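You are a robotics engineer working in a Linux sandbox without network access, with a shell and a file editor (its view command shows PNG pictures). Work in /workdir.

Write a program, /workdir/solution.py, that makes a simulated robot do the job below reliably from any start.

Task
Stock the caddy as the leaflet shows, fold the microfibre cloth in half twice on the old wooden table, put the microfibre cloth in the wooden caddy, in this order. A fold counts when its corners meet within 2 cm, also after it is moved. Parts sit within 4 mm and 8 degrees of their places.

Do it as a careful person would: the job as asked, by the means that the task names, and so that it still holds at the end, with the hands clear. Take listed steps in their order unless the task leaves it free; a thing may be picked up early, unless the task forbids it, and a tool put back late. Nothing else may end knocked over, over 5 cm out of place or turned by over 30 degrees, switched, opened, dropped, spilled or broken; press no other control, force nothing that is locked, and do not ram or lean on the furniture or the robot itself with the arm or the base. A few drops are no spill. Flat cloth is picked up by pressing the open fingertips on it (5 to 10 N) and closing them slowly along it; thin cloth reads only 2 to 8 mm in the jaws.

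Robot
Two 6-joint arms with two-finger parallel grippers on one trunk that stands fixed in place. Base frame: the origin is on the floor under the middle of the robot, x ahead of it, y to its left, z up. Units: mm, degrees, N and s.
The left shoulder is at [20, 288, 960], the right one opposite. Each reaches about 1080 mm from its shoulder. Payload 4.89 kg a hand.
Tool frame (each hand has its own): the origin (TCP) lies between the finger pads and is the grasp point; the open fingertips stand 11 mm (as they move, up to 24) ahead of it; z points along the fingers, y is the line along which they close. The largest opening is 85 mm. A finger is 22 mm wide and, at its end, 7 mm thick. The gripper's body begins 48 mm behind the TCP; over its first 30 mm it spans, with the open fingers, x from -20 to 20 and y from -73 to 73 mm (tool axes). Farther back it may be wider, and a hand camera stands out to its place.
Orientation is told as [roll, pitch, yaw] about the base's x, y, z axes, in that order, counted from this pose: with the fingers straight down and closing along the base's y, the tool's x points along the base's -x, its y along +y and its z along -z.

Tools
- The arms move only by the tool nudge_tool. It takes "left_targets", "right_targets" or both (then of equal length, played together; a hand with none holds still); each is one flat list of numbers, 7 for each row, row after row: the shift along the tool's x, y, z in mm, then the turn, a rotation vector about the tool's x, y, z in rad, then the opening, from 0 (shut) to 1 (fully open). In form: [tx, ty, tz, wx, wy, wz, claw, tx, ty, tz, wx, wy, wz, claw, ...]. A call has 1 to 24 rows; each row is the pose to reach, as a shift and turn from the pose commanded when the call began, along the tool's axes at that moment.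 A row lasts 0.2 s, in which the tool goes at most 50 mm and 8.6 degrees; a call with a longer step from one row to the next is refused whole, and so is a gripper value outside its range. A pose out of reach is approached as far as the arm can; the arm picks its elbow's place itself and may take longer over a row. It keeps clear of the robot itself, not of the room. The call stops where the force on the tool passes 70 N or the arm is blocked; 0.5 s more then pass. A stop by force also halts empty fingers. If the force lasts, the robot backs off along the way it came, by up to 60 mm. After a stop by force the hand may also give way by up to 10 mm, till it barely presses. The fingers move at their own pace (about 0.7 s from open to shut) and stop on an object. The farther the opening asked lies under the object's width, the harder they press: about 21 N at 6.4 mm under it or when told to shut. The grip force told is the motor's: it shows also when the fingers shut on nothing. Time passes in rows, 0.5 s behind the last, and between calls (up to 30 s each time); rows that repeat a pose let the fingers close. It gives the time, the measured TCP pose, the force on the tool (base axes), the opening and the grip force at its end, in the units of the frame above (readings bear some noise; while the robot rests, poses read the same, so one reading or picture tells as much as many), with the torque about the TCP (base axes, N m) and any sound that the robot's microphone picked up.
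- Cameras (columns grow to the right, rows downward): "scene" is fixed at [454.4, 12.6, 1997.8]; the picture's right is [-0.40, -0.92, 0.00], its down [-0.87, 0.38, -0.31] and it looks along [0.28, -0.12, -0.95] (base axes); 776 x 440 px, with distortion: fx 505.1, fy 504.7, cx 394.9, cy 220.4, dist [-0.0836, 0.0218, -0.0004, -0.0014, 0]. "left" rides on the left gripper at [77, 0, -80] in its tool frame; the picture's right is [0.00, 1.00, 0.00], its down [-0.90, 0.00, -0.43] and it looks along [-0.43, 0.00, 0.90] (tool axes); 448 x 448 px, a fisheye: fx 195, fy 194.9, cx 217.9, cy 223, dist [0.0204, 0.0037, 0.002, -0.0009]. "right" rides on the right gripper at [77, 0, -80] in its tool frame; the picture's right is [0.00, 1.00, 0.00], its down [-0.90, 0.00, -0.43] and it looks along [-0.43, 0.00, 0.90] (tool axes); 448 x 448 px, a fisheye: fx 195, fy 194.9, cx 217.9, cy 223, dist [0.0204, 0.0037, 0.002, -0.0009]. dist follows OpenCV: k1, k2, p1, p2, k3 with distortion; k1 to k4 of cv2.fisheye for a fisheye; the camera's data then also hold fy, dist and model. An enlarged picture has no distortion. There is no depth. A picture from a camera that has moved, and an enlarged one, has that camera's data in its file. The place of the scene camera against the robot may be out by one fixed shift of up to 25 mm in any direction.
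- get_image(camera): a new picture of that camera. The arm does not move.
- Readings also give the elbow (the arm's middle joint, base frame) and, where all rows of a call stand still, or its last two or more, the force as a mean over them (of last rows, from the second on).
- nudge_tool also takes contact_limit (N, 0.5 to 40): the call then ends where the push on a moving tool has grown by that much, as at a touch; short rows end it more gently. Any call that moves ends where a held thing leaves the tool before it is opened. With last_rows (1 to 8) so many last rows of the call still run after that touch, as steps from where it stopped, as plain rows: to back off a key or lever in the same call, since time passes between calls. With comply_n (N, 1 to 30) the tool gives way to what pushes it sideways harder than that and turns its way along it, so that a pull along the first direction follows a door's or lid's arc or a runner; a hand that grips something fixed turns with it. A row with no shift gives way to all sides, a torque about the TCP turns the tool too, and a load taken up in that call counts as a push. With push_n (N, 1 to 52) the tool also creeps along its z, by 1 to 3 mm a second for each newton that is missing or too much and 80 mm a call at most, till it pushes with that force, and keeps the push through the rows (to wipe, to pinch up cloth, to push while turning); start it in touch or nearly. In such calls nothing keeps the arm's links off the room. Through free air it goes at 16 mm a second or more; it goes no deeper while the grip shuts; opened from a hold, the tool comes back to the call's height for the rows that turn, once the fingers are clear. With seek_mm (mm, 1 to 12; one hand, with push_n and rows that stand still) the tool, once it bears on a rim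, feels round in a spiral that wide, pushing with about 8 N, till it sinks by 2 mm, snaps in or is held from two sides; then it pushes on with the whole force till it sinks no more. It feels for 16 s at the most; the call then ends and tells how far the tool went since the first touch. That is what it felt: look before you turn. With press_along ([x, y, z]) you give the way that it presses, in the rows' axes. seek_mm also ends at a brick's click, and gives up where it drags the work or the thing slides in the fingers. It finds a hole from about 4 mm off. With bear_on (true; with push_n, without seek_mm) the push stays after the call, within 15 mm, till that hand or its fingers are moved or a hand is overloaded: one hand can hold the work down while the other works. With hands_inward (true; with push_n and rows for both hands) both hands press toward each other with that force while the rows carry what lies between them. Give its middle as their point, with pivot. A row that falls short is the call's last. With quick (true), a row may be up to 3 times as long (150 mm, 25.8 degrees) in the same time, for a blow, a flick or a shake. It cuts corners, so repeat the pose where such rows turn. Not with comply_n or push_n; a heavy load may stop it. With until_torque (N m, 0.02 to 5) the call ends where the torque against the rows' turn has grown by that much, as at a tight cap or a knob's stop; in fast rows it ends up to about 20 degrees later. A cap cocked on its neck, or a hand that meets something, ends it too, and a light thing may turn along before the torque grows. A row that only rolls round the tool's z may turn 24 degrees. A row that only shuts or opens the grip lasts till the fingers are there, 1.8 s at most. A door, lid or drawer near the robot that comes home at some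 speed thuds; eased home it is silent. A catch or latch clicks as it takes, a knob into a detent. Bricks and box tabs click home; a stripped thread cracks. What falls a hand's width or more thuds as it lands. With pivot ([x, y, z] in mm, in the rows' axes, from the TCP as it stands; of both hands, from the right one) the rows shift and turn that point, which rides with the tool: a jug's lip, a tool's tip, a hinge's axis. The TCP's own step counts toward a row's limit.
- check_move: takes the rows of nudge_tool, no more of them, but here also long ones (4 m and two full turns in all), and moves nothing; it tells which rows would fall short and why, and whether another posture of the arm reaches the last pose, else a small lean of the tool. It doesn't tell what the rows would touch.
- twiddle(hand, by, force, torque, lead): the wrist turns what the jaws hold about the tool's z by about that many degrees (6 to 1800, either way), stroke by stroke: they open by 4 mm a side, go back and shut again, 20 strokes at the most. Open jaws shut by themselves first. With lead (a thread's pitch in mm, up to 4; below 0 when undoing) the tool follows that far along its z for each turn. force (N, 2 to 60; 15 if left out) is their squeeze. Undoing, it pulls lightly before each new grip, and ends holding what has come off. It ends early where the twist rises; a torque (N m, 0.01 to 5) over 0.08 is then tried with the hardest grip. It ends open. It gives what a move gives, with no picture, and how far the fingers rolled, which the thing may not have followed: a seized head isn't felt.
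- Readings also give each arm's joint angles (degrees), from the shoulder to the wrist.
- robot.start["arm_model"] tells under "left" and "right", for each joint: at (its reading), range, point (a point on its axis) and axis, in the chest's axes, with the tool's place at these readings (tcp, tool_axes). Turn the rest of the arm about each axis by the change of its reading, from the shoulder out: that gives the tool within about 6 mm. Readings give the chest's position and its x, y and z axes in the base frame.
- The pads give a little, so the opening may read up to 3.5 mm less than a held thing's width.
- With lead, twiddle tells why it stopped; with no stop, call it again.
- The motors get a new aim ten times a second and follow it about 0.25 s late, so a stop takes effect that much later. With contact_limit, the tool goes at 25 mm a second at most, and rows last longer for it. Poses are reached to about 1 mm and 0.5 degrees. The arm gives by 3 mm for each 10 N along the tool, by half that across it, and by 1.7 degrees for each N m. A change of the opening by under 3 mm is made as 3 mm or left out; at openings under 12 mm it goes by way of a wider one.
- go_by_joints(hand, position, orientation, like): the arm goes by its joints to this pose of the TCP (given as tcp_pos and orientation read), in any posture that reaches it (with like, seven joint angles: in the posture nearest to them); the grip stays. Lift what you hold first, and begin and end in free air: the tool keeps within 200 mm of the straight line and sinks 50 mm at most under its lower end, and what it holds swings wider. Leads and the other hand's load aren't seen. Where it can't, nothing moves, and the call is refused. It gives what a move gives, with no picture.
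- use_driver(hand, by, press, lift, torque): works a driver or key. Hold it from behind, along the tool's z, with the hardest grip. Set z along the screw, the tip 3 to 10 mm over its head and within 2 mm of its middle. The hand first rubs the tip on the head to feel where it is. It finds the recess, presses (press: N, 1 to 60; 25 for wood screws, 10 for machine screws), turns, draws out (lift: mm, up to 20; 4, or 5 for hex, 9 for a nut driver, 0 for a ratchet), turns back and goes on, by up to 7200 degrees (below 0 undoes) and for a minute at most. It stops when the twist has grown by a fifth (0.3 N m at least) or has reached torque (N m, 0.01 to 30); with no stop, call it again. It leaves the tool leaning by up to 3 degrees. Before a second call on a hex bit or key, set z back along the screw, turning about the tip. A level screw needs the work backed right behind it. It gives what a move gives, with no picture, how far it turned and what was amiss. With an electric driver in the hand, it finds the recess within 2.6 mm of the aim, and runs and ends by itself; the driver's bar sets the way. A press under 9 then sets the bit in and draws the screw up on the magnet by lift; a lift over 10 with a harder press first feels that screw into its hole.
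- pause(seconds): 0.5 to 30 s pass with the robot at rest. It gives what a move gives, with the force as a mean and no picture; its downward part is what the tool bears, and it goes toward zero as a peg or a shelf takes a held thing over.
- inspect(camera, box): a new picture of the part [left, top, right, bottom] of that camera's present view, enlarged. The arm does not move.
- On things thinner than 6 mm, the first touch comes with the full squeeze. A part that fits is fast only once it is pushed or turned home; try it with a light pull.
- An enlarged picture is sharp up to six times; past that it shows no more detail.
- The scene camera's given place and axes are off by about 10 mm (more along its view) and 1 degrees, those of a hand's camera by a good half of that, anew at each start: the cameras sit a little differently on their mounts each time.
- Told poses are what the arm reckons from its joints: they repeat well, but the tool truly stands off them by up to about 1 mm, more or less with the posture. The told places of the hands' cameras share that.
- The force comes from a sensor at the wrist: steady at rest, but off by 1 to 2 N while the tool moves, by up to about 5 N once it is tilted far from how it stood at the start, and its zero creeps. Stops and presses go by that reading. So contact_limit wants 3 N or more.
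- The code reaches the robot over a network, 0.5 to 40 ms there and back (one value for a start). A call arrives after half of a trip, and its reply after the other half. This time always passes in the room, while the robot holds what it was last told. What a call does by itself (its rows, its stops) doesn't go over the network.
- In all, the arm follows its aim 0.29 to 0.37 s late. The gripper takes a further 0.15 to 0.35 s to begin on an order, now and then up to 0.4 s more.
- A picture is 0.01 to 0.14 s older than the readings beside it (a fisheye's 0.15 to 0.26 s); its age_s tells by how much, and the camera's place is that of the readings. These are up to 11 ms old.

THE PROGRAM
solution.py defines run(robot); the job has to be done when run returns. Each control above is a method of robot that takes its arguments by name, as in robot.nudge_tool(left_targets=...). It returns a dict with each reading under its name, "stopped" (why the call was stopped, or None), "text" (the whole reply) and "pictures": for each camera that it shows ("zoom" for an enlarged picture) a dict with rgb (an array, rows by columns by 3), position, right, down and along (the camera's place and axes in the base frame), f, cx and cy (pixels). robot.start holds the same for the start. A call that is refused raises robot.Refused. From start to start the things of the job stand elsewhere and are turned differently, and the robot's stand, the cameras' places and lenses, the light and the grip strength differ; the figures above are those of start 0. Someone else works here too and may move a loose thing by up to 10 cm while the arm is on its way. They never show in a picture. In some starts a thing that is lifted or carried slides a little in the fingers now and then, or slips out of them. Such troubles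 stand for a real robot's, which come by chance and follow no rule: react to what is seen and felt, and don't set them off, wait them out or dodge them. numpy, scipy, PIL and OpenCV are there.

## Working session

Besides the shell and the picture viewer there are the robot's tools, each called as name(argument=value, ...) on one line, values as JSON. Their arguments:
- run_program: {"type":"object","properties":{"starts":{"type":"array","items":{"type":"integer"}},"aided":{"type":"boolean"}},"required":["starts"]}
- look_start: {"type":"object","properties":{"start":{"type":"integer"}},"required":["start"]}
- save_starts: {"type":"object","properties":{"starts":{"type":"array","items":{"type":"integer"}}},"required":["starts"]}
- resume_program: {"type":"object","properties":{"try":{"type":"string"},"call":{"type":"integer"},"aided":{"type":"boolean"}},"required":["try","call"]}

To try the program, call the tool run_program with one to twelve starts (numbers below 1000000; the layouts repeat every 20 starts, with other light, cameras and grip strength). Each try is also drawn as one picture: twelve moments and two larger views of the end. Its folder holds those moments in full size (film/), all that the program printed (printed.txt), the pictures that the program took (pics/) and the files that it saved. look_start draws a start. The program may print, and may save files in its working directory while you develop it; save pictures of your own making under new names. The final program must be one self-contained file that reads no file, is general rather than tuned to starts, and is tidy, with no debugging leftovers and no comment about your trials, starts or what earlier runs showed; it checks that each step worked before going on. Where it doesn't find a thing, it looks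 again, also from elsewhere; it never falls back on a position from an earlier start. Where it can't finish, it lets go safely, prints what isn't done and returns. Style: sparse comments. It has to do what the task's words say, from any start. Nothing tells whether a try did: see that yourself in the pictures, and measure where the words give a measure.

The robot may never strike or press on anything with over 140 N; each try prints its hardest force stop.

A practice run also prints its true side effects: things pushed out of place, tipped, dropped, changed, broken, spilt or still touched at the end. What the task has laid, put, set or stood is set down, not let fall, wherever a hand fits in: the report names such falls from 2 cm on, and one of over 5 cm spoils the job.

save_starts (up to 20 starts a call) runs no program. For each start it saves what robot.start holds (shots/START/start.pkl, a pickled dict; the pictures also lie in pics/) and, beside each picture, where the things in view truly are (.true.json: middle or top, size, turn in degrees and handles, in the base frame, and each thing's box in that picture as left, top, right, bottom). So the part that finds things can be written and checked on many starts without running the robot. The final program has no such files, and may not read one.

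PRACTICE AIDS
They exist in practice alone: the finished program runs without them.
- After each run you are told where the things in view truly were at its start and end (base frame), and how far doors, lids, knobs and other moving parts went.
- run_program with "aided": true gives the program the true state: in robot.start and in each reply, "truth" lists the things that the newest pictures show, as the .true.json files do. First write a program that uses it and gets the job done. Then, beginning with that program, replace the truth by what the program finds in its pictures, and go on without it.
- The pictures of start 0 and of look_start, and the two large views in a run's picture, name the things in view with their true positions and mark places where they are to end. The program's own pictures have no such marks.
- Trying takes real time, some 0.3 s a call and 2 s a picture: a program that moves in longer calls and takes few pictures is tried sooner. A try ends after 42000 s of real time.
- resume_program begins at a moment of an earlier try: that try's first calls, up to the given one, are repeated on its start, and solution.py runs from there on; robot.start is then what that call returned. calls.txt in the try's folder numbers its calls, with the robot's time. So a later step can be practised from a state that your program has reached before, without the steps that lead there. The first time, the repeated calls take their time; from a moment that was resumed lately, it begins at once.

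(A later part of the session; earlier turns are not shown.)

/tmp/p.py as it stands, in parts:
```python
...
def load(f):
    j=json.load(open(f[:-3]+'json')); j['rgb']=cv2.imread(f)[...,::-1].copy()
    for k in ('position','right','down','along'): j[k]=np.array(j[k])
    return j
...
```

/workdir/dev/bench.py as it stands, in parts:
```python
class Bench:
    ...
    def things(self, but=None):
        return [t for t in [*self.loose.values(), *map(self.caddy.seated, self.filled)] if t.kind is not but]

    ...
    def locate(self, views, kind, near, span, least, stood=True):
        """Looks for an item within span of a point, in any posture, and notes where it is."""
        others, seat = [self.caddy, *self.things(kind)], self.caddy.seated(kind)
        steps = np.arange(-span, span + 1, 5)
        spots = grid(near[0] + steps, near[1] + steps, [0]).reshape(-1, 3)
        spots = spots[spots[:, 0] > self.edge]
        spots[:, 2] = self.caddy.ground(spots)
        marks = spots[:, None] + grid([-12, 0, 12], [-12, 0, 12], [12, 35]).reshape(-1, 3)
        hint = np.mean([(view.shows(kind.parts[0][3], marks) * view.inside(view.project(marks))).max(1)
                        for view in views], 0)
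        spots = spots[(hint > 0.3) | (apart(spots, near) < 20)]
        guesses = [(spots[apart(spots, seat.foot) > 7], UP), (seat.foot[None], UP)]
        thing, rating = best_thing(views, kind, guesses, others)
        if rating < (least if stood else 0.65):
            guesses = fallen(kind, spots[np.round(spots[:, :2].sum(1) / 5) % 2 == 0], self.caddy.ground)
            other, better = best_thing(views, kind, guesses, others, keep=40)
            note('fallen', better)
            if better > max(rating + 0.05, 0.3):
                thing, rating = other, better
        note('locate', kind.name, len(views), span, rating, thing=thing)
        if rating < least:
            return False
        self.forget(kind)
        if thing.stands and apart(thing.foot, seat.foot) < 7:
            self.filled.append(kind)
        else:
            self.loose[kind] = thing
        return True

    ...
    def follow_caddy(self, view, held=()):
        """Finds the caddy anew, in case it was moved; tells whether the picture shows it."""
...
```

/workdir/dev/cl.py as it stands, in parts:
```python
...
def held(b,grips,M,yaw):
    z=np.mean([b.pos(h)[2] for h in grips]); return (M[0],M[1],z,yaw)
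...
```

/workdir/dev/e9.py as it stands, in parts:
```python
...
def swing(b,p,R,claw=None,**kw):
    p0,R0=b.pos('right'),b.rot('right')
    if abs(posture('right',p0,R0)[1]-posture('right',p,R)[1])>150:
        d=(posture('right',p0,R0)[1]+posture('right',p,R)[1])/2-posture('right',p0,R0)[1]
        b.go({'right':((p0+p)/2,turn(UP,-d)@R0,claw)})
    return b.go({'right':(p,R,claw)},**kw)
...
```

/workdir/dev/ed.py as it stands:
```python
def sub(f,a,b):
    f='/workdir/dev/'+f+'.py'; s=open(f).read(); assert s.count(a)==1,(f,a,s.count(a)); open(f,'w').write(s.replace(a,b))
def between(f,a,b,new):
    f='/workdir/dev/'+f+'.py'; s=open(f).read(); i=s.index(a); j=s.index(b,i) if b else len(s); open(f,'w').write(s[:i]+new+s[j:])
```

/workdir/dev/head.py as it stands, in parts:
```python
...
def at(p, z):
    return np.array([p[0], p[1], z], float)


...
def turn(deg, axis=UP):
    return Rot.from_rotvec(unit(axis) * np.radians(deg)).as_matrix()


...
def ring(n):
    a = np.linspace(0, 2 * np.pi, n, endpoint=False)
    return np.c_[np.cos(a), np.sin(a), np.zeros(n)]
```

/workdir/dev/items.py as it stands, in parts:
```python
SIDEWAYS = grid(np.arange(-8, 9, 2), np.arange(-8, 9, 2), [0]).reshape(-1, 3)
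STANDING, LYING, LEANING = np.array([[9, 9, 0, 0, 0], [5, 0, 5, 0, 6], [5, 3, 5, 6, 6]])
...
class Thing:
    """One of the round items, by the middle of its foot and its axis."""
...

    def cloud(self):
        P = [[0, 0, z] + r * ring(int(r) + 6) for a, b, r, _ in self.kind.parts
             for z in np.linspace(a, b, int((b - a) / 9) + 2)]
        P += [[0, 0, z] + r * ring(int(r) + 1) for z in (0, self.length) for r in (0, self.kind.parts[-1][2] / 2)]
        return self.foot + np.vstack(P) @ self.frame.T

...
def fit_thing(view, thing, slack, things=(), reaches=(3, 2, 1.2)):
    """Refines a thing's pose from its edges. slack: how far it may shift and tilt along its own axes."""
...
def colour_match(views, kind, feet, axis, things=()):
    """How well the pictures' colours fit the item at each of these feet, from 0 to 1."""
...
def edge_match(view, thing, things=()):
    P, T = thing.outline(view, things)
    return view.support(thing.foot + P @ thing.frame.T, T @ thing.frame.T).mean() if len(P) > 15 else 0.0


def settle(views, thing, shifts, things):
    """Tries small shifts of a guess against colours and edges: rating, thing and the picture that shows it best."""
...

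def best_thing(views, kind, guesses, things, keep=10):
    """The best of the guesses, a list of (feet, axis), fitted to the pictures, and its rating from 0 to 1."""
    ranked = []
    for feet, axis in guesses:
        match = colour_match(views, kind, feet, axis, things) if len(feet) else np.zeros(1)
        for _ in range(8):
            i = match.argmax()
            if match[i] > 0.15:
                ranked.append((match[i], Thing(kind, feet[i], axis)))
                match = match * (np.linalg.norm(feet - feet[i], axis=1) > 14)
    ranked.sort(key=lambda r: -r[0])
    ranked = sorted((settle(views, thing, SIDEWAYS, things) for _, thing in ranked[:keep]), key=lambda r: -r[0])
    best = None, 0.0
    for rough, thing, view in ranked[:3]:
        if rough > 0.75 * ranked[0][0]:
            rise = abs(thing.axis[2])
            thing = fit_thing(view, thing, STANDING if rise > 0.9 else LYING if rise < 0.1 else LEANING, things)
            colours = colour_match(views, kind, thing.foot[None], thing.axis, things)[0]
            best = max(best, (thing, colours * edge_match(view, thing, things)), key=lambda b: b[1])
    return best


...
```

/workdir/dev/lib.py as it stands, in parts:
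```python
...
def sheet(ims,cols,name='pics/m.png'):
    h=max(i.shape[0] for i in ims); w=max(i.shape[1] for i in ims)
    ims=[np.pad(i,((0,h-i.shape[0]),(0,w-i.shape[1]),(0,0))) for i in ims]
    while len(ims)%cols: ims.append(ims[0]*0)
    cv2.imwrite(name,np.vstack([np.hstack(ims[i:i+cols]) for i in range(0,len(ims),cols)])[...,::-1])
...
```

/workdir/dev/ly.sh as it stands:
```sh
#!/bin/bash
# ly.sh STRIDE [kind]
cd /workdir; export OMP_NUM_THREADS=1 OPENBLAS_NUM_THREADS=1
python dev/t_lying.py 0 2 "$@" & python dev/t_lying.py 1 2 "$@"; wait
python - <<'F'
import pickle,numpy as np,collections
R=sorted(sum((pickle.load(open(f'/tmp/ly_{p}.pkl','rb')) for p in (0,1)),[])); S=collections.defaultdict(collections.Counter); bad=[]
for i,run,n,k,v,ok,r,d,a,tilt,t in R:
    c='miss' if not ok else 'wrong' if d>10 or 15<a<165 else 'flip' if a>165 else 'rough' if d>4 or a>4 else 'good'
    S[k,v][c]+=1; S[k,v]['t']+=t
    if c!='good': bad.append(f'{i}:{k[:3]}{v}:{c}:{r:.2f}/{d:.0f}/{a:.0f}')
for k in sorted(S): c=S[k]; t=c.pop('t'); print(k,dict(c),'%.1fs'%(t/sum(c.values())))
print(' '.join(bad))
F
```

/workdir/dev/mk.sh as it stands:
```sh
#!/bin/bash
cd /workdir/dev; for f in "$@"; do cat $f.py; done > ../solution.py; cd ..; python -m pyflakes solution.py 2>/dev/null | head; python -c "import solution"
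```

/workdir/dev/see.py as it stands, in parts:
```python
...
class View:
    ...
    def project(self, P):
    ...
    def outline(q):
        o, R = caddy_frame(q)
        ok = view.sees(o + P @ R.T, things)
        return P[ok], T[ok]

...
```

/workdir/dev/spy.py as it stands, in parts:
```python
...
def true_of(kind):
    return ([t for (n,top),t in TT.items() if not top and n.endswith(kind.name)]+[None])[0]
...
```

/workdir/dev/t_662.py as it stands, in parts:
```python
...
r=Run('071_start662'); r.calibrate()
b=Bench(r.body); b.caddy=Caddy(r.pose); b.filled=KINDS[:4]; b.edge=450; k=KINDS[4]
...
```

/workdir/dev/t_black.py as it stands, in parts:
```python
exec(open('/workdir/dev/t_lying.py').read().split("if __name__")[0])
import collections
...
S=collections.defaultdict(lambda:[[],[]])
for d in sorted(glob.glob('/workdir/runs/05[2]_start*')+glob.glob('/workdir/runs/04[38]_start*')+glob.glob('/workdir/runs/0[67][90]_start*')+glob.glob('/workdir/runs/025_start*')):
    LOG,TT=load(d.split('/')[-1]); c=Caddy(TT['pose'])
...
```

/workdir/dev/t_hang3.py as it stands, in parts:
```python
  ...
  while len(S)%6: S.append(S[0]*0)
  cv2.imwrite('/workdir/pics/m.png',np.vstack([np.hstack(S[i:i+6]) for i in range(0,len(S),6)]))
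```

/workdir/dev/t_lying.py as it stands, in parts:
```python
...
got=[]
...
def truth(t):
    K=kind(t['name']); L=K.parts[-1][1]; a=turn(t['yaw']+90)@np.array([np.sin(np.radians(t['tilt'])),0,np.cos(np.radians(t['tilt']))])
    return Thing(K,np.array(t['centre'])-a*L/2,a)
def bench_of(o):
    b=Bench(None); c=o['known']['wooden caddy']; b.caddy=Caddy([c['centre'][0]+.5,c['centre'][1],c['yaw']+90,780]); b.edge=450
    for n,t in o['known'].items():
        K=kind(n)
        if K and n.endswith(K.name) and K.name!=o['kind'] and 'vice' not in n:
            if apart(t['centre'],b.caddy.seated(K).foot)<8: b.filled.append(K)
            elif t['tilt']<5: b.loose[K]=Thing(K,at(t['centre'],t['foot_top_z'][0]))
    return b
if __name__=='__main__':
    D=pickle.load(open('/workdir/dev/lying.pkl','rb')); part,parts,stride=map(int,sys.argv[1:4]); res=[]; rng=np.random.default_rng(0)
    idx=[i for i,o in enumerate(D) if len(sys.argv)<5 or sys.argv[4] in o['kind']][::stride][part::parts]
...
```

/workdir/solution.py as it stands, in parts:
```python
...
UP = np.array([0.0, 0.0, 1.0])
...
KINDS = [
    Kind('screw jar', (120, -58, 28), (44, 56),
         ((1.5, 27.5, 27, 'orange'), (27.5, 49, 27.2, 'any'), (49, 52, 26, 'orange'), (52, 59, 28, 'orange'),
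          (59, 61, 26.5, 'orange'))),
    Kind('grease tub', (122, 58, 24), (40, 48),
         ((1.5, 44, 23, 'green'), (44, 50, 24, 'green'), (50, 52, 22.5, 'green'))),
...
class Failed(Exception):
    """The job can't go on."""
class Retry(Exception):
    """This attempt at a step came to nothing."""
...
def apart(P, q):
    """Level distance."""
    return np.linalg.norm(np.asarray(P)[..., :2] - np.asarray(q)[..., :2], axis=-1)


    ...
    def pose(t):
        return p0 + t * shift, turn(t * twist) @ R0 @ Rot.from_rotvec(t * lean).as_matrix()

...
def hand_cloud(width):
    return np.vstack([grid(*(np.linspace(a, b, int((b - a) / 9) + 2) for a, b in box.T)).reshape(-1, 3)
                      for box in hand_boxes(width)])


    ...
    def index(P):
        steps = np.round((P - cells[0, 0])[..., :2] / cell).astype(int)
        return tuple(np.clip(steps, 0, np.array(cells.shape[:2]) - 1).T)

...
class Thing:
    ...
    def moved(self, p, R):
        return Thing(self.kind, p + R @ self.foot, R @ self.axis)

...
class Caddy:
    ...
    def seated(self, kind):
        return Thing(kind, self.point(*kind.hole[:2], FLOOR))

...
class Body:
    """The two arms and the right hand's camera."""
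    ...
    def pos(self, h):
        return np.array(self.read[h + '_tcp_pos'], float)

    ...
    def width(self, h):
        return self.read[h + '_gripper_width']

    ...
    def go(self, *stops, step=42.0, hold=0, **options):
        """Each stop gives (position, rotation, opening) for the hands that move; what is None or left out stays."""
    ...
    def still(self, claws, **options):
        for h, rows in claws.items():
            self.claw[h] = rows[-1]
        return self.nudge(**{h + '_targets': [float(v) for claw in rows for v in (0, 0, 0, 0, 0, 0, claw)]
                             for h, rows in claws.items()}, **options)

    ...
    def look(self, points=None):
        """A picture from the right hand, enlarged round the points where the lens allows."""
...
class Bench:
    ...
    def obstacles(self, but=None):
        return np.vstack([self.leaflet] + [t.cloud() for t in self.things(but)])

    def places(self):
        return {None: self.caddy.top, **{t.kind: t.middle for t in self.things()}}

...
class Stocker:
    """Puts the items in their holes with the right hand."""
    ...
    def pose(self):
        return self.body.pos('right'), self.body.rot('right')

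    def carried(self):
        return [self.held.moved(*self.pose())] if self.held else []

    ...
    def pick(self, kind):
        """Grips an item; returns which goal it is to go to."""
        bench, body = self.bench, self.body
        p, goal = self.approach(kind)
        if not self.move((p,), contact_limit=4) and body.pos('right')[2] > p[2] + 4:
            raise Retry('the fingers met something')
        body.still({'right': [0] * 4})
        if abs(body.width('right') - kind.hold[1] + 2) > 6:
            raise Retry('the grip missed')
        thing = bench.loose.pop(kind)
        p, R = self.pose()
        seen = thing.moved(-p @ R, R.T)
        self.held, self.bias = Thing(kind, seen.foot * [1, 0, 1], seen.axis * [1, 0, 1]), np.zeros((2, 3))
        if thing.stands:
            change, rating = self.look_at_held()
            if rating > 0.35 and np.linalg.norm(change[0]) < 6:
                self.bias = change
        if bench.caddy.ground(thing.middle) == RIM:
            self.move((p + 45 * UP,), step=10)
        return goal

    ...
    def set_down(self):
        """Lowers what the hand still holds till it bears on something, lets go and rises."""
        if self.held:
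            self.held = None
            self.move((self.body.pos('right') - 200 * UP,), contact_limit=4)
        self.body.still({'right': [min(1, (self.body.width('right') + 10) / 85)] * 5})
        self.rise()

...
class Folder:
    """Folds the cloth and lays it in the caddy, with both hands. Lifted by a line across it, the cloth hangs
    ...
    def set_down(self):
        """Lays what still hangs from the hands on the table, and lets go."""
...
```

```bash
cd /workdir && sed -i "s#glob.glob('/workdir/runs/0\[67\]\[90\]_start\*')#glob.glob('/workdir/runs/069_start*')+glob.glob('/workdir/runs/070_start657')#" dev/t_black.py && python dev/t_black.py
```

```text
calib [-1.88  6.59 -4.71 -0.   -0.    0.01] [ 631.07 -247.51   -0.91  780.02] 0.8316326530612245
025_start240 v  0.23  0.30  1.15 s  0.00  0.09  0.19 warm -0.02  0.08  0.19 |   57 v  0.31  0.43  0.44 warm -0.11 -0.06 -0.02
025_start243 v  0.17  0.23  0.35 s  0.18  0.28  0.33 warm  0.17  0.28  0.33 |  264 v  0.17  0.29  0.39 warm  0.10  0.13  0.19
025_start244 v  0.20  0.30  0.50 s  0.04  0.13  0.27 warm  0.03  0.12  0.26 |  104 v  0.27  0.37  0.44 warm  0.29  0.47  0.49
025_start245 v  0.22  0.30  1.24 s  0.00  0.22  0.31 warm  0.00  0.22  0.31 |   25 v  0.30  0.34  0.44 warm -0.31  0.09  0.20
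025_start247 v  0.18  0.27  0.46 s  0.02  0.11  0.25 warm -0.01  0.11  0.24 |   96 v  0.29  0.38  0.44 warm -0.01  0.29  0.39
025_start248 v  0.20  0.28  0.35 s  0.07  0.12  0.19 warm  0.05  0.12  0.18 |   15 v  0.34  0.39  0.44 warm -0.00  0.01  0.35
025_start250 v  0.22  0.30  0.39 s  0.02  0.08  0.20 warm  0.01  0.07  0.19 |  225 v  0.28  0.38  0.44 warm  0.15  0.42  0.46
025_start255 v  0.23  0.29  0.35 s  0.05  0.10  0.16 warm  0.03  0.10  0.16 |    0 v  warm 
043_start380 v  0.22  0.29  0.41 s  0.11  0.25  0.34 warm  0.09  0.25  0.34 |   31 v  0.20  0.28  0.41 warm  0.16  0.19  0.28
043_start381 v  0.21  0.28  0.34 s  0.10  0.15  0.22 warm  0.10  0.15  0.22 |    8 v  0.39  0.43  0.45 warm  0.15  0.27  0.33
043_start382 v  0.22  0.31  1.18 s  0.01  0.23  0.35 warm  0.01  0.23  0.35 |    8 v  0.35  0.41  0.44 warm  0.06  0.11  0.29
043_start383 v  0.18  0.23  0.35 s  0.05  0.12  0.17 warm -0.05  0.07  0.15 |  236 v  0.24  0.31  0.36 warm -0.08 -0.04  0.04
043_start384 v  0.22  0.29  1.04 s  0.05  0.15  0.24 warm  0.03  0.15  0.23 |   39 v  0.19  0.30  0.44 warm  0.03  0.19  0.39
043_start385 v  0.23  0.31  1.09 s  0.07  0.27  0.34 warm  0.07  0.27  0.34 |   19 v  0.32  0.40  0.44 warm -0.12  0.12  0.31
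043_start386 v  0.20  0.27  0.45 s  0.04  0.14  0.23 warm  0.01  0.14  0.23 |   66 v  0.31  0.41  0.45 warm -0.15 -0.07  0.02
043_start387 v  0.18  0.26  0.66 s  0.06  0.17  0.27 warm -0.04  0.16  0.26 |   76 v  0.28  0.37  0.43 warm -0.35  0.17  0.42
043_start388 v  0.18  0.27  0.37 s  0.15  0.23  0.32 warm  0.15  0.23  0.32 |   12 v  0.38  0.41  0.43 warm  0.13  0.16  0.40
043_start389 v  0.20  0.27  0.43 s  0.07  0.20  0.34 warm  0.05  0.20  0.34 |   64 v  0.14  0.22  0.39 warm  0.03  0.07  0.15
043_start394 v  0.21  0.25  0.28 s  0.12  0.17  0.23 warm  0.12  0.17  0.23 |    2 v  0.20  0.20  0.20 warm  0.10  0.12  0.14
043_start399 v  0.20  0.25  0.34 s  0.09  0.17  0.26 warm  0.09  0.17  0.26 |   43 v  0.33  0.39  0.43 warm  0.26  0.28  0.45
048_start361 v  0.15  0.21  0.29 s  0.08  0.13  0.22 warm  0.06  0.13  0.22 |    5 v  0.36  0.43  0.44 warm  0.12  0.14  0.28
048_start365 v  0.24  0.32  1.10 s  0.04  0.24  0.31 warm  0.03  0.24  0.31 |    7 v  0.32  0.37  0.42 warm  0.05  0.16  0.23
048_start366 v  0.24  0.32  0.52 s  0.03  0.10  0.19 warm -0.02  0.10  0.19 |   53 v  0.31  0.37  0.42 warm -0.12 -0.05  0.06
048_start367 v  0.18  0.25  0.72 s  0.03  0.17  0.24 warm -0.02  0.16  0.24 |  140 v  0.31  0.37  0.43 warm -0.12  0.22  0.46
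048_start374 v  0.21  0.24  0.30 s  0.13  0.17  0.22 warm  0.13  0.17  0.22 |    0 v  warm 
048_start380 v  0.23  0.29  0.41 s  0.12  0.25  0.33 warm  0.10  0.25  0.33 |   26 v  0.21  0.25  0.41 warm  0.15  0.19  0.27
048_start387 v  0.18  0.26  0.71 s  0.06  0.17  0.27 warm -0.05  0.16  0.26 |   71 v  0.25  0.37  0.44 warm -0.33  0.23  0.46
048_start389 v  0.21  0.28  0.42 s  0.08  0.21  0.33 warm  0.07  0.20  0.33 |   67 v  0.14  0.22  0.41 warm  0.02  0.08  0.15
048_start390 v  0.22  0.29  0.43 s  0.05  0.14  0.21 warm  0.01  0.14  0.21 |    7 v  0.38  0.40  0.42 warm -0.05 -0.04 -0.01
048_start391 v  0.22  0.31  1.33 s  0.03  0.16  0.29 warm  0.02  0.15  0.28 |   15 v  0.35  0.41  0.44 warm -0.09  0.01  0.11
048_start392 v  0.22  0.25  0.34 s  0.05  0.11  0.17 warm  0.05  0.11  0.17 |    2 v  0.27  0.32  0.38 warm  0.13  0.15  0.17
048_start393 v  0.23  0.29  0.38 s  0.05  0.12  0.21 warm  0.05  0.12  0.21 |    3 v  0.25  0.27  0.34 warm  0.03  0.14  0.20
052_start400 v  0.21  0.27  0.37 s  0.05  0.17  0.26 warm  0.05  0.17  0.26 |   67 v  0.17  0.37  0.44 warm -0.07  0.05  0.17
052_start401 v  0.19  0.24  0.32 s  0.06  0.11  0.19 warm  0.05  0.11  0.19 |   17 v  0.32  0.39  0.44 warm  0.13  0.29  0.36
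052_start402 v  0.22  0.33  1.27 s  0.01  0.27  0.36 warm  0.01  0.27  0.36 |   22 v  0.15  0.26  0.44 warm  0.09  0.19  0.44
052_start403 v  0.16  0.22  0.43 s  0.29  0.37  0.41 warm  0.26  0.37  0.41 |   23 v  0.26  0.42  0.45 warm  0.14  0.17  0.24
052_start404 v  0.20  0.26  0.35 s  0.09  0.17  0.27 warm  0.08  0.17  0.26 |   15 v  0.30  0.43  0.45 warm  0.28  0.32  0.38
052_start405 v  0.24  0.32  1.06 s  0.03  0.20  0.28 warm  0.03  0.20  0.28 |   23 v  0.35  0.38  0.44 warm -0.02  0.04  0.24
052_start406 v  0.23  0.29  0.44 s  0.10  0.19  0.27 warm  0.09  0.19  0.27 |  154 v  0.31  0.36  0.43 warm -0.03  0.06  0.15
052_start407 v  0.18  0.23  0.70 s  0.05  0.22  0.32 warm  0.01  0.22  0.32 |  108 v  0.28  0.38  0.44 warm -0.32  0.27  0.33
052_start408 v  0.19  0.27  0.36 s  0.11  0.18  0.26 warm  0.10  0.17  0.25 |    9 v  0.37  0.40  0.44 warm  0.07  0.09  0.35
052_start409 v  0.22  0.32  0.49 s  0.17  0.30  0.43 warm  0.17  0.30  0.43 |   63 v  0.14  0.22  0.44 warm  0.11  0.16  0.22
052_start410 v  0.20  0.28  0.39 s  0.05  0.14  0.22 warm  0.03  0.14  0.22 |   12 v  0.36  0.41  0.43 warm -0.01  0.02  0.26
052_start414 v  0.21  0.25  0.28 s  0.17  0.22  0.30 warm  0.17  0.22  0.30 |    1 v  0.19  0.19  0.19 warm  0.35  0.35  0.35
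069_start640 v  0.25  0.37  0.60 s  0.11  0.16  0.36 warm  0.10  0.16  0.36 |  109 v  0.27  0.39  0.44 warm  0.13  0.31  0.49
069_start641 v  0.19  0.26  0.50 s  0.03  0.07  0.17 warm -0.06  0.05  0.16 |   51 v  0.19  0.37  0.43 warm  0.04  0.09  0.43
069_start642 v  0.22  0.33  0.49 s  0.05  0.11  0.30 warm  0.04  0.10  0.30 |  407 v  0.35  0.39  0.43 warm  0.41  0.47  0.49
069_start643 v  0.20  0.26  0.47 s  0.03  0.07  0.18 warm -0.06  0.01  0.17 |  429 v  0.22  0.37  0.44 warm -0.05  0.02  0.42
069_start645 v  0.22  0.31  0.51 s  0.04  0.17  0.29 warm  0.02  0.17  0.29 |  181 v  0.30  0.40  0.44 warm  0.05  0.40  0.48
069_start647 v  0.19  0.26  0.39 s  0.08  0.19  0.30 warm  0.07  0.19  0.30 |  109 v  0.27  0.36  0.43 warm -0.20  0.30  0.42
070_start657 v  0.24  0.32  0.41 s  0.12  0.19  0.26 warm  0.11  0.18  0.26 |   35 v  0.36  0.39  0.44 warm  0.02  0.03  0.33
662 v  0.17  0.24  0.35 s  0.03  0.05  0.08 warm -0.07 -0.04  0.01 |  222 v  0.21  0.37  0.43 warm  0.18  0.22  0.26
```

```bash
cd /workdir && cp dev/items.py bak/items_071.py && cp dev/bench.py bak/bench_071.py && time dev/ly.sh 1
```

```text
('brush', 1) {'good': 32, 'rough': 2, 'miss': 2} 0.7s
('brush', 2) {'good': 20, 'rough': 10} 1.5s
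('cleaner can', 1) {'good': 94, 'rough': 1, 'miss': 1} 0.7s
('cleaner can', 2) {'good': 26} 2.4s
('grease tub', 1) {'good': 8, 'rough': 5, 'flip': 1} 0.6s
('grease tub', 2) {'good': 3, 'flip': 3, 'rough': 1} 1.2s
('oil bottle', 1) {'good': 31, 'miss': 3, 'rough': 12} 0.7s
('oil bottle', 2) {'wrong': 1, 'miss': 3, 'rough': 1, 'good': 29} 1.5s
('torch', 1) {'flip': 8, 'good': 34, 'rough': 5, 'miss': 4, 'wrong': 1} 0.7s
('torch', 2) {'miss': 2, 'good': 24, 'rough': 5, 'flip': 3, 'wrong': 1} 2.4s
3:oil2:wrong:0.41/33/172 4:oil2:miss:0.06/40/90 5:oil2:rough:0.35/7/5 6:gre1:rough:0.66/1/4 7:gre1:rough:0.57/0/4 8:gre2:flip:0.72/2/178 10:gre1:flip:0.59/3/179 27:gre2:flip:0.83/1/168 28:gre2:rough:0.78/2/11 29:gre2:flip:0.77/2/167 35:oil1:miss:0.07/36/90 37:oil1:miss:0.19/36/90 38:oil1:rough:0.34/2/7 40:oil2:miss:0.04/38/90 41:oil2:miss:0.07/50/90 43:oil1:rough:0.39/4/0 45:tor1:flip:0.32/3/177 47:tor1:rough:0.38/4/2 48:tor2:miss:0.31/3/177 49:tor2:miss:0.14/52/88 52:cle1:rough:0.51/7/1 59:bru1:rough:0.71/5/6 68:gre1:rough:0.75/1/5 69:gre1:rough:0.62/1/6 70:gre1:rough:0.71/1/5 81:bru1:rough:0.38/6/5 82:bru2:rough:0.46/2/6 83:tor1:flip:0.42/3/177 84:tor1:miss:0.11/48/88 85:tor1:wrong:0.39/19/164 86:tor1:rough:0.31/2/4 87:tor2:rough:0.58/2/5 88:tor2:rough:0.51/2/4 102:tor1:flip:0.36/1/169 103:tor1:flip:0.41/2/173 104:tor1:rough:0.37/2/9 105:tor2:flip:0.40/8/173 106:tor2:flip:0.40/8/172 110:tor1:miss:0.00/999/0 126:oil1:rough:0.34/1/7 127:oil1:rough:0.32/5/6 146:tor1:rough:0.49/2/5 147:tor1:flip:0.38/2/173 148:tor2:flip:0.41/8/173 156:cle1:miss:0.07/41/90 167:tor1:flip:0.38/2/178 168:tor2:wrong:0.41/60/163 169:tor2:rough:0.44/7/3 191:oil1:rough:0.31/3/6 193:oil1:rough:0.38/4/4 194:oil1:rough:0.35/4/5 197:tor1:miss:0.14/54/88 207:tor1:miss:0.09/48/88 227:oil1:rough:0.31/2/4 229:oil1:rough:0.34/2/7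 255:oil1:rough:0.30/0/5 260:oil1:rough:0.33/3/5 262:tor1:flip:0.33/2/173 263:tor1:rough:0.36/9/7 264:tor2:rough:0.46/3/7 272:bru2:rough:0.61/6/1 282:tor1:flip:0.33/2/177 283:tor2:rough:0.39/8/2 289:bru2:rough:0.58/8/0 290:bru2:rough:0.61/6/0 291:bru2:rough:0.56/6/0 319:oil1:miss:0.12/36/90 321:oil1:rough:0.32/6/5 326:bru2:rough:0.56/5/1 327:bru2:rough:0.63/5/1 328:bru2:rough:0.55/4/1 356:bru2:rough:0.49/9/1 357:bru2:rough:0.57/5/0 360:bru1:miss:0.07/49/90 361:bru1:miss:0.06/47/90
real	5m10.382s
user	8m34.606s
sys	0m3.683s
```

```bash
cd /workdir && python - <<'E'
exec(open('dev/ed.py').read())
sub('items','''    def cloud(self):
        P = [[0, 0, z] + r * ring(int(r) + 6)''','''    def pointed(self, axis):
        return Thing(self.kind, self.middle - axis * self.length / 2, axis)

    def cloud(self):
        P = [[0, 0, z] + r * ring(int(r) + 6)''')
between('items','''    ranked.sort(key=lambda r: -r[0])
''','''            rise = abs(thing.axis[2])''','''    ranked.sort(key=by_rating)
    ranked = sorted((settle(views, thing, SIDEWAYS, things) for _, thing in ranked[:keep]), key=by_rating)
    chosen = ranked[:3]
    if ranked and not ranked[0][1].stands:
        swung = [[min((settle(views, thing.pointed(end * turn(yaw) @ thing.axis), SIDEWAYS / 2, things)
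                       for yaw in range(-9, 10, 3)), key=by_rating) for end in (1, -1)] for _, thing, _ in ranked[:6]]
        chosen = [guess for ends in zip(*swung) for guess in ends]
        chosen = ranked = sorted(chosen, key=by_rating)[:6]
    best = None, 0.0
    for rough, thing, view in chosen:
        if rough > 0.75 * ranked[0][0]:
''')
sub('items','''def best_thing(''','''def by_rating(guess):
    return -guess[0]


def best_thing(''')
sub('bench','if better > max(rating + 0.05, 0.3):','if better > max(rating + 0.05, 0.3 * stood):')
E
python dev/t_662.py | grep -v fallen; time dev/ly.sh 1 torch
```

```text
calib [-1.88  6.59 -4.71 -0.   -0.    0.01] [ 631.07 -247.51   -0.91  780.02] 0.8316326530612245
133 true: colour 0.50 edge 0.77 [ 850.5 -186.5  765.5] [-0.59  0.81  0.  ]
     locate torch 1 15 0.39 [ 850.5 -186.5  765.5] [-0.59  0.81  0.  ]
135 true: colour 0.48 edge 0.91 [ 850.7 -186.9  765.5] [-0.59  0.81  0.  ]
     locate torch 1 15 0.44 [ 850.7 -186.9  765.5] [-0.58  0.81  0.  ]
152 true: colour 0.72 edge 0.75 [ 850.9 -185.2  765.5] [-0.6  0.8  0. ]
     locate torch 1 15 0.54 [ 850.9 -185.2  765.5] [-0.59  0.8   0.  ]
155 true: colour 0.67 edge 0.72 [ 850.5 -185.1  765.5] [-0.6  0.8  0. ]
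     locate torch 1 15 0.49 [ 850.5 -185.1  765.5] [-0.6  0.8  0. ]
158 true: colour 0.68 edge 0.69 [ 850.2 -185.7  765.5] [-0.6  0.8  0. ]
     locate torch 1 15 0.47 [ 850.2 -185.7  765.5] [-0.6  0.8  0. ]
161 true: colour 0.66 edge 0.70 [ 850.4 -185.5  765.5] [-0.59  0.81  0.  ]
     locate torch 1 15 0.47 [ 850.4 -185.5  765.5] [-0.59  0.81  0.  ]
175 true: colour 0.42 edge 0.80 [ 850.  -186.1  765.5] [-0.59  0.8   0.  ]
     locate torch 1 15 0.34 [ 850.  -186.1  765.5] [-0.59  0.81  0.  ]
184 true: colour 0.41 edge 0.88 [ 850.3 -186.3  765.5] [-0.59  0.81  0.  ]
     locate torch 1 15 0.36 [ 850.3 -186.4  765.5] [-0.59  0.81  0.  ]
193 true: colour 0.49 edge 0.76 [ 850.6 -186.1  765.5] [-0.59  0.8   0.  ]
     locate torch 1 15 0.38 [ 850.5 -186.   765.5] [-0.59  0.8   0.  ]
202 true: colour 0.40 edge 0.87 [ 850.4 -186.4  765.5] [-0.59  0.8   0.  ]
     locate torch 1 15 0.34 [ 850.4 -186.4  765.5] [-0.59  0.8   0.  ]
223 true: colour 0.01 edge 0.73 [ 850.2 -186.3  765.5] [-0.59  0.81  0.  ]
     locate torch 1 15 0.27 [ 852.4 -177.3  765.5] [-0.72  0.7   0.  ]
226 true: colour 0.48 edge 0.58 [ 850.6 -186.4  765.5] [-0.6  0.8  0. ]
     locate torch 1 15 0.39 [ 856.3 -182.8  765.5] [ 0.54 -0.84  0.  ]
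('torch', 1) {'good': 36, 'rough': 7, 'flip': 7, 'wrong': 2} 1.3s
('torch', 2) {'good': 24, 'rough': 6, 'flip': 3, 'wrong': 2} 3.4s
47:tor1:rough:0.38/4/2 83:tor1:flip:0.37/3/173 84:tor1:flip:0.27/3/172 85:tor1:wrong:0.40/19/165 86:tor1:wrong:0.38/19/163 87:tor2:rough:0.59/2/5 88:tor2:rough:0.51/2/5 89:tor2:rough:0.53/2/4 102:tor1:flip:0.36/1/169 103:tor1:rough:0.35/2/9 104:tor1:rough:0.38/2/9 105:tor2:flip:0.40/9/173 106:tor2:flip:0.40/8/172 131:tor2:wrong:0.48/27/21 146:tor1:rough:0.50/2/5 147:tor1:rough:0.24/8/4 148:tor2:flip:0.44/9/174 167:tor1:flip:0.38/2/178 168:tor2:wrong:0.46/26/24 169:tor2:rough:0.44/7/3 197:tor1:rough:0.29/8/3 262:tor1:flip:0.33/2/173 263:tor1:rough:0.36/9/7 264:tor2:rough:0.46/3/7 265:tor1:flip:0.33/3/174 282:tor1:flip:0.26/8/177 283:tor2:rough:0.38/8/2
real	1m48.205s
user	3m26.787s
sys	0m2.691s
```

```bash
cd /workdir && cat > dev/v_lying.py <<'E'
exec(open('/workdir/dev/t_lying.py').read().split("if __name__")[0])
D=pickle.load(open('/workdir/dev/lying.pkl','rb')); ims=[]
for i in map(int,sys.argv[1:]):
    o=D[i]; b=bench_of(o); views=[V(e,o['fix']) for e in o['views']]; T=truth(o['true']); K=T.kind; b.follow_caddy(views[-1]); rng=np.random.default_rng(i)
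    if len(views)==1:
        a=turn(rng.normal()*2)@T.axis; b.loose[K]=Thing(K,T.middle+at(rng.normal(size=2)*2,0)-a*T.length/2,a); b.locate(views,K,b.loose[K].middle,15,.22,False)
    else: b.locate(views,K,T.middle+at(rng.normal(size=2)*30,0),200,.34,False)
    r,t=got[-1]; others=[b.caddy,*b.things(K)]
    for v in views:
        c=v.project(T.middle[None])[0]; h=int(np.clip(195*85/np.linalg.norm(T.middle-v.eye),45,130)); k=190/h
        M=np.array([[k,0,190-k*c[0]],[0,k,190-k*c[1]]]); im=cv2.warpAffine(v.rgb,M,(380,380),flags=cv2.INTER_CUBIC); txt=f'{i} '
        for th,col in((T,(0,255,0)),(t,(255,0,0))):
            if th is None: continue
            P,_=th.outline(v,others)
            if len(P):
                for u in v.project(th.foot+P@th.frame.T)@M[:,:2].T+M[:,2]: cv2.circle(im,(int(round(u[0])),int(round(u[1]))),1,col,-1)
            f=fit_thing(v,th,LYING,others); txt+='%.2f*%.2f '%(colour_match(views,K,f.foot[None],f.axis,others)[0],edge_match(v,f,others))
        cv2.putText(im,txt,(4,18),0,.55,(255,255,0),2); ims.append(im)
sheet(ims,5,'/workdir/pics/m.png')
E
python dev/v_lying.py 83 84 85 102 103 105 131 147 148 167 168 262 265 282 263 197
```

```text
(no output)
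```

View /workdir/pics/m.png

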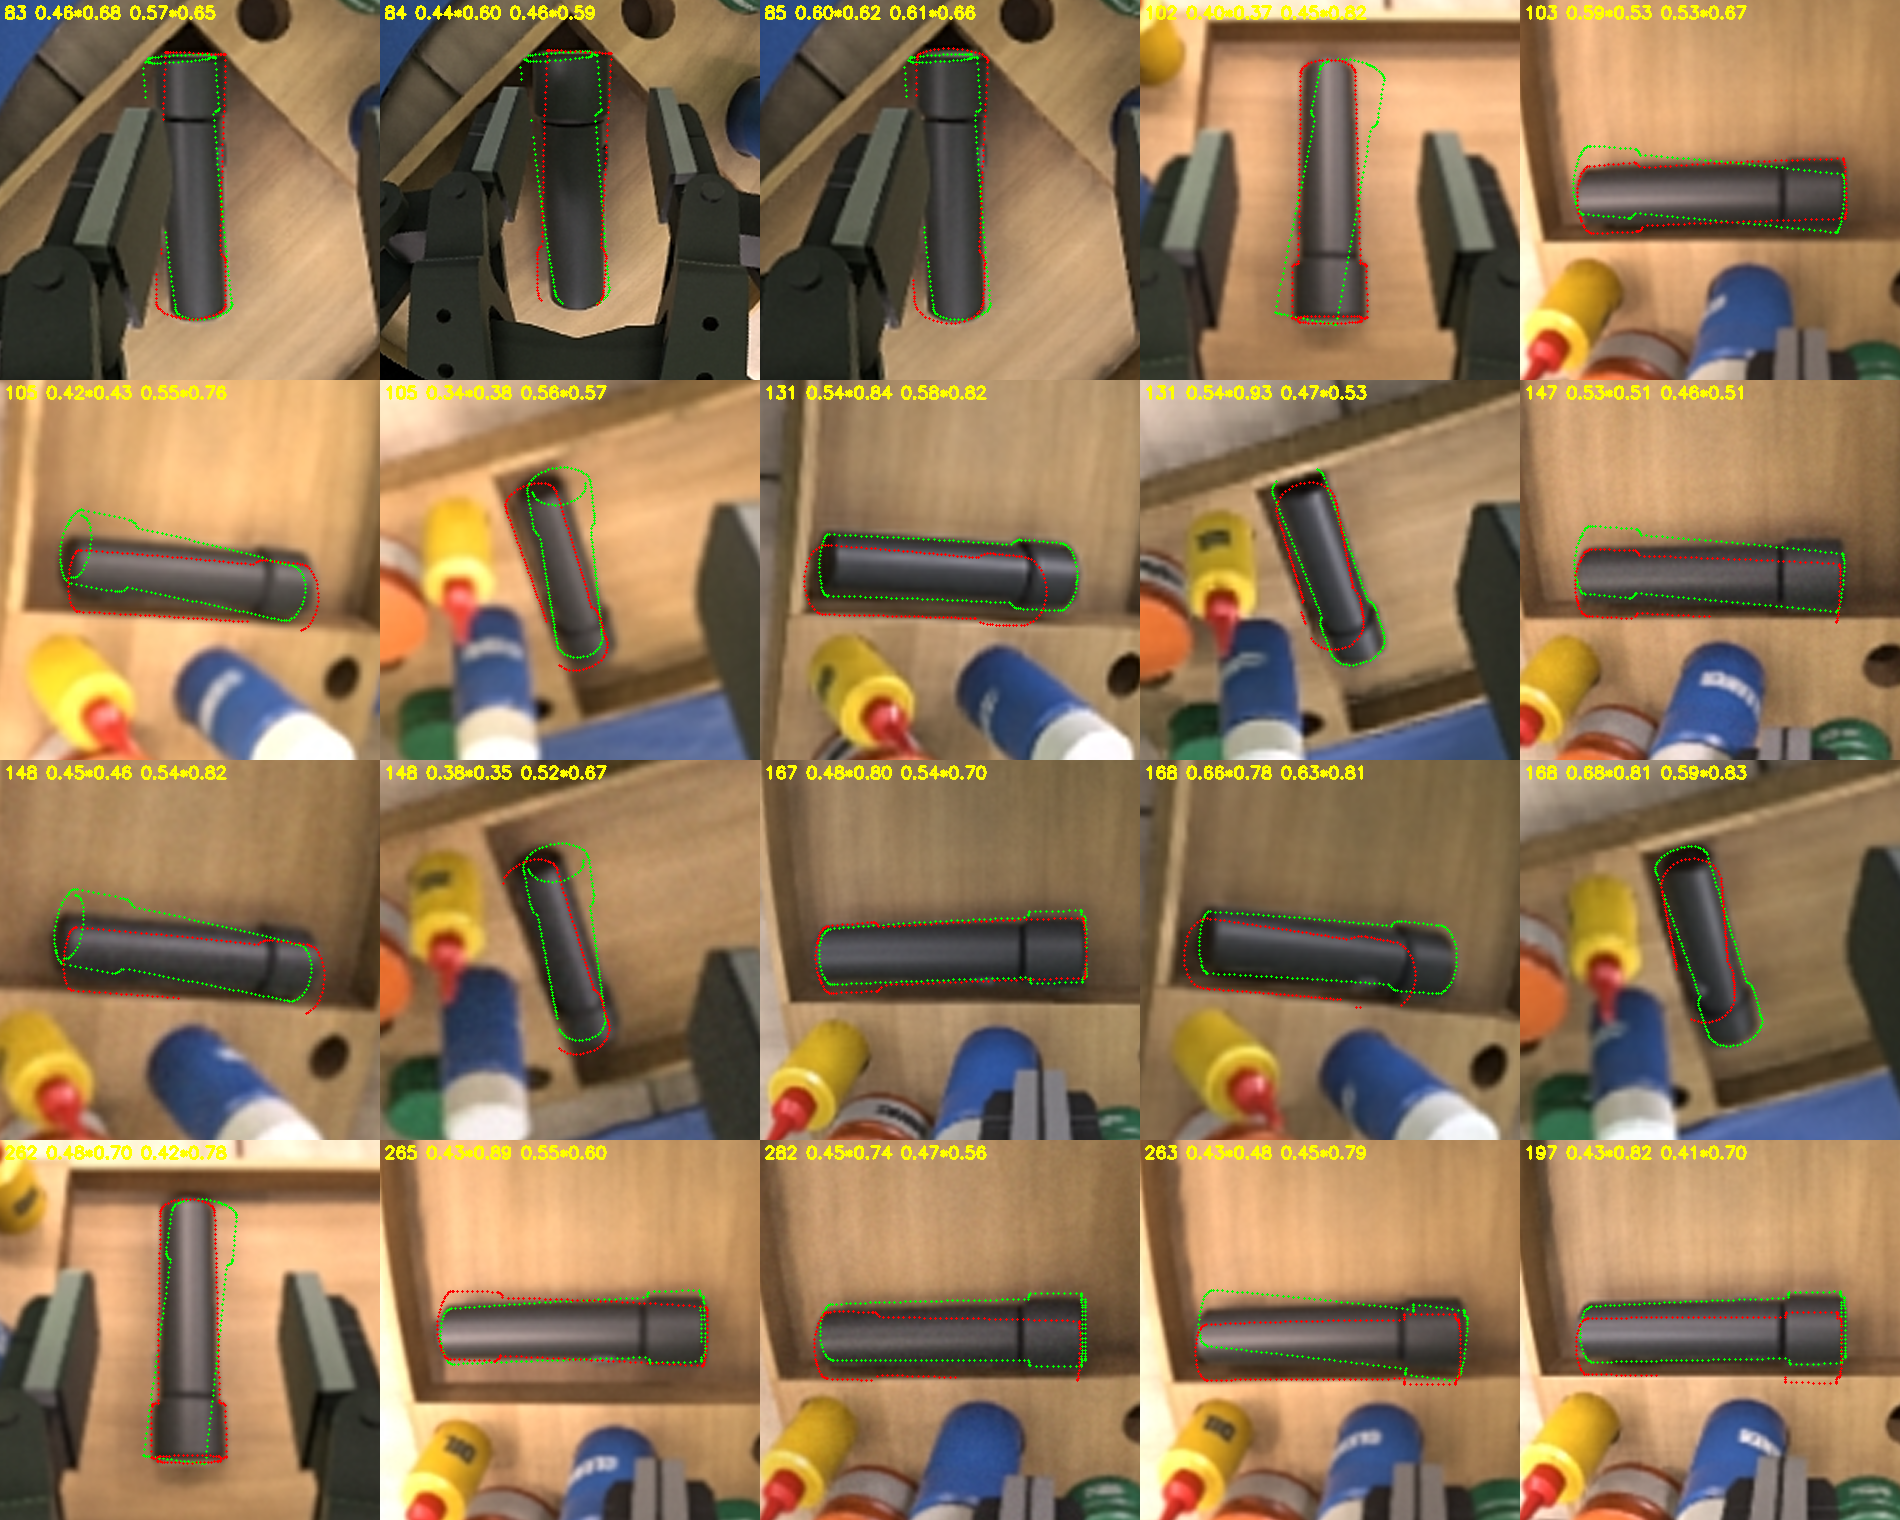

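```bash
cd /workdir && python - <<'E'
exec(open('dev/ed.py').read())
between('items','''def by_rating(guess):''','''def best_thing(''','''def swing(views, thing, things):
    """Settles a guess of a lying item at the best heading near its own."""
    return max((settle(views, thing.pointed(turn(yaw) @ thing.axis), SIDEWAYS / 2, things)
                for yaw in range(-9, 10, 3)), key=lambda r: r[0])


''')
between('items','''    ranked.sort(key=by_rating)
''','''            rise = abs(thing.axis[2])''','''    ranked.sort(key=lambda r: -r[0])
    ranked = sorted((settle(views, thing, SIDEWAYS, things) for _, thing in ranked[:keep]), key=lambda r: -r[0])
    if all(thing.stands for _, thing, _ in ranked):
        ranked = ranked[:3]
    else:
        ranked = sorted((swing(views, thing.pointed(end * thing.axis), things)
                         for _, thing, _ in ranked[:6] for end in (1, -1)), key=lambda r: -r[0])[:6]
    best = None, 0.0
    for rough, thing, view in ranked:
        if rough > 0.75 * ranked[0][0]:
''')
sub('bench','{t.kind: t.middle for t in self.things()}','{t.kind: t.foot for t in self.things()}')
sub('stock',"if abs(body.width('right') - kind.hold[1] + 2) > 6:","if abs(body.width('right') - kind.hold[1] + 1) > 3.5:")
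E
grep -c "left the tool" runs/0{37,38,43,48,52}_start*/notes.txt | grep -v ":0"; grep -n "places()\|changed(" dev/{bench,stock,fold}.py
cat > dev/e28.py <<'E'
_stock=Stocker.stock; _play=Body.play; RNG=[]; DUE=[None]; ST=[]
def play(b,paths,**options):
    s=ST[0] if ST else None
    if s is None or not s.held or DUE[0] is None or 'right' not in paths: return _play(b,paths,**options)
    path=paths['right']; rng=RNG[0]; kind=s.held.kind; goal=s.bench.caddy.seated(kind).foot
    left=[apart(s.held.moved(p,R).foot,goal) for p,R,_ in path]
    if DUE[0]<=1: DUE[0]=max(6,DUE[0]*left[0])
    cut=[i for i,d in enumerate(left) if d<DUE[0] and path[i][0][2]>b.pos('right')[2]-1e9 and i>=1]
    if not cut: return _play(b,paths,**options)
    stopped=_play(b,{'right':path[:cut[0]+1]},**options)
    if stopped: return stopped
    DUE[0]=None; p,R=s.pose(); claw=(kind.hold[1]+8)/85; foot=s.carried()[0].foot; s.held=None
    b.still({'right':[claw]*3})
    side=at(R[:,1],0)*rng.choice([-1,1])*rng.choice([0,22,30,30])
    if cdist(hand_cloud(85*claw)@R.T+p+side,s.bench.obstacles()).min()>3: b.go({'right':(p+side,)},step=10,contact_limit=8)
    b.go({'right':(b.pos('right')+45*UP,)}); b.robot.pause(seconds=2); b.look(); t=true_of(kind)
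    say('DROPPED',kind.name,'from',(foot-s.bench.caddy.top)@s.bench.caddy.frame,'to',(np.array(t['centre'])-s.bench.caddy.top)@s.bench.caddy.frame,t['tilt'])
    WHERE[0]='%d,%d,%d/%d'%(*(np.array(t['centre'])-s.bench.caddy.top)@s.bench.caddy.frame,t['tilt'])
    raise Retry('dropped')
Body.play=play; WHERE=['']; SEEN=set(); _search=Stocker.search
def search(s,kind,near):
    try: return _search(s,kind,near)
    except Retry:
        t=true_of(kind)
        if t['centre'][2]<740 or not any(x['name'].endswith(kind.name) for e in LOG[-7:] for x in e['truth']): raise Failed('off the table')
        raise
Stocker.search=search
def stock(s,kind):
    ST[:]=[s]
    if not RNG: RNG.append(np.random.default_rng(int(abs(s.body.fix[0])*1e4)))
    WHERE[0]='-'; DUE[0]=RNG[0].uniform(0,1) if KINDS.index(kind)>=2 or RNG[0].uniform()<.3 else None
    t0=CLOCK[0]
    try: _stock(s,kind); res='ok'
    except Failed as e: res=f'FAILED {e}'; s.set_down()
    DUE[0]=None; say('RESULT',kind.name,WHERE[0],res,CLOCK[0]-t0)
    if WHERE[0]!='-' or res!='ok': print(kind.name.split()[-1],WHERE[0],res,int(CLOCK[0]-t0),end='; ')
Stocker.stock=stock; Stocker.check=lambda s:None; Folder.bring_to=lambda s,n:None
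E
dev/mk.sh head geo see items scene body bench stock fold main spy opt e12 e28 && python -m py_compile solution.py; python dev/t_662.py | grep locate
```

```text
runs/037_start320/notes.txt:1
runs/037_start326/notes.txt:1
runs/037_start329/notes.txt:3
runs/037_start331/notes.txt:2
runs/038_start240/notes.txt:2
runs/038_start246/notes.txt:1
runs/038_start248/notes.txt:4
runs/043_start384/notes.txt:1
runs/043_start385/notes.txt:2
runs/048_start361/notes.txt:1
runs/048_start390/notes.txt:1
runs/052_start401/notes.txt:3
runs/052_start402/notes.txt:1
runs/052_start410/notes.txt:1
dev/bench.py:20:    def changed(self, places):
dev/bench.py:21:        return any(kind not in places or np.linalg.norm(p - places[kind]) > 7 for kind, p in self.places().items())
dev/stock.py:164:        thing, places = bench.loose[kind], bench.places()
dev/stock.py:171:        return not bench.changed(places)
     locate torch 1 15 0.39 [ 850.5 -186.5  765.5] [-0.59  0.81  0.  ]
     locate torch 1 15 0.44 [ 850.7 -186.9  765.5] [-0.58  0.81  0.  ]
     locate torch 1 15 0.54 [ 850.9 -185.2  765.5] [-0.59  0.8   0.  ]
     locate torch 1 15 0.49 [ 850.5 -185.1  765.5] [-0.6  0.8  0. ]
     locate torch 1 15 0.47 [ 850.2 -185.7  765.5] [-0.6  0.8  0. ]
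     locate torch 1 15 0.47 [ 850.4 -185.5  765.5] [-0.59  0.81  0.  ]
     locate torch 1 15 0.34 [ 850.  -186.1  765.5] [-0.59  0.81  0.  ]
     locate torch 1 15 0.36 [ 850.3 -186.4  765.5] [-0.59  0.81  0.  ]
     locate torch 1 15 0.38 [ 850.5 -186.   765.5] [-0.59  0.8   0.  ]
     locate torch 1 15 0.34 [ 850.4 -186.4  765.5] [-0.59  0.8   0.  ]
     locate torch 1 15 0.27 [ 852.4 -177.3  765.5] [-0.72  0.7   0.  ]
     locate torch 1 15 0.39 [ 856.3 -182.8  765.5] [ 0.54 -0.84  0.  ]
```

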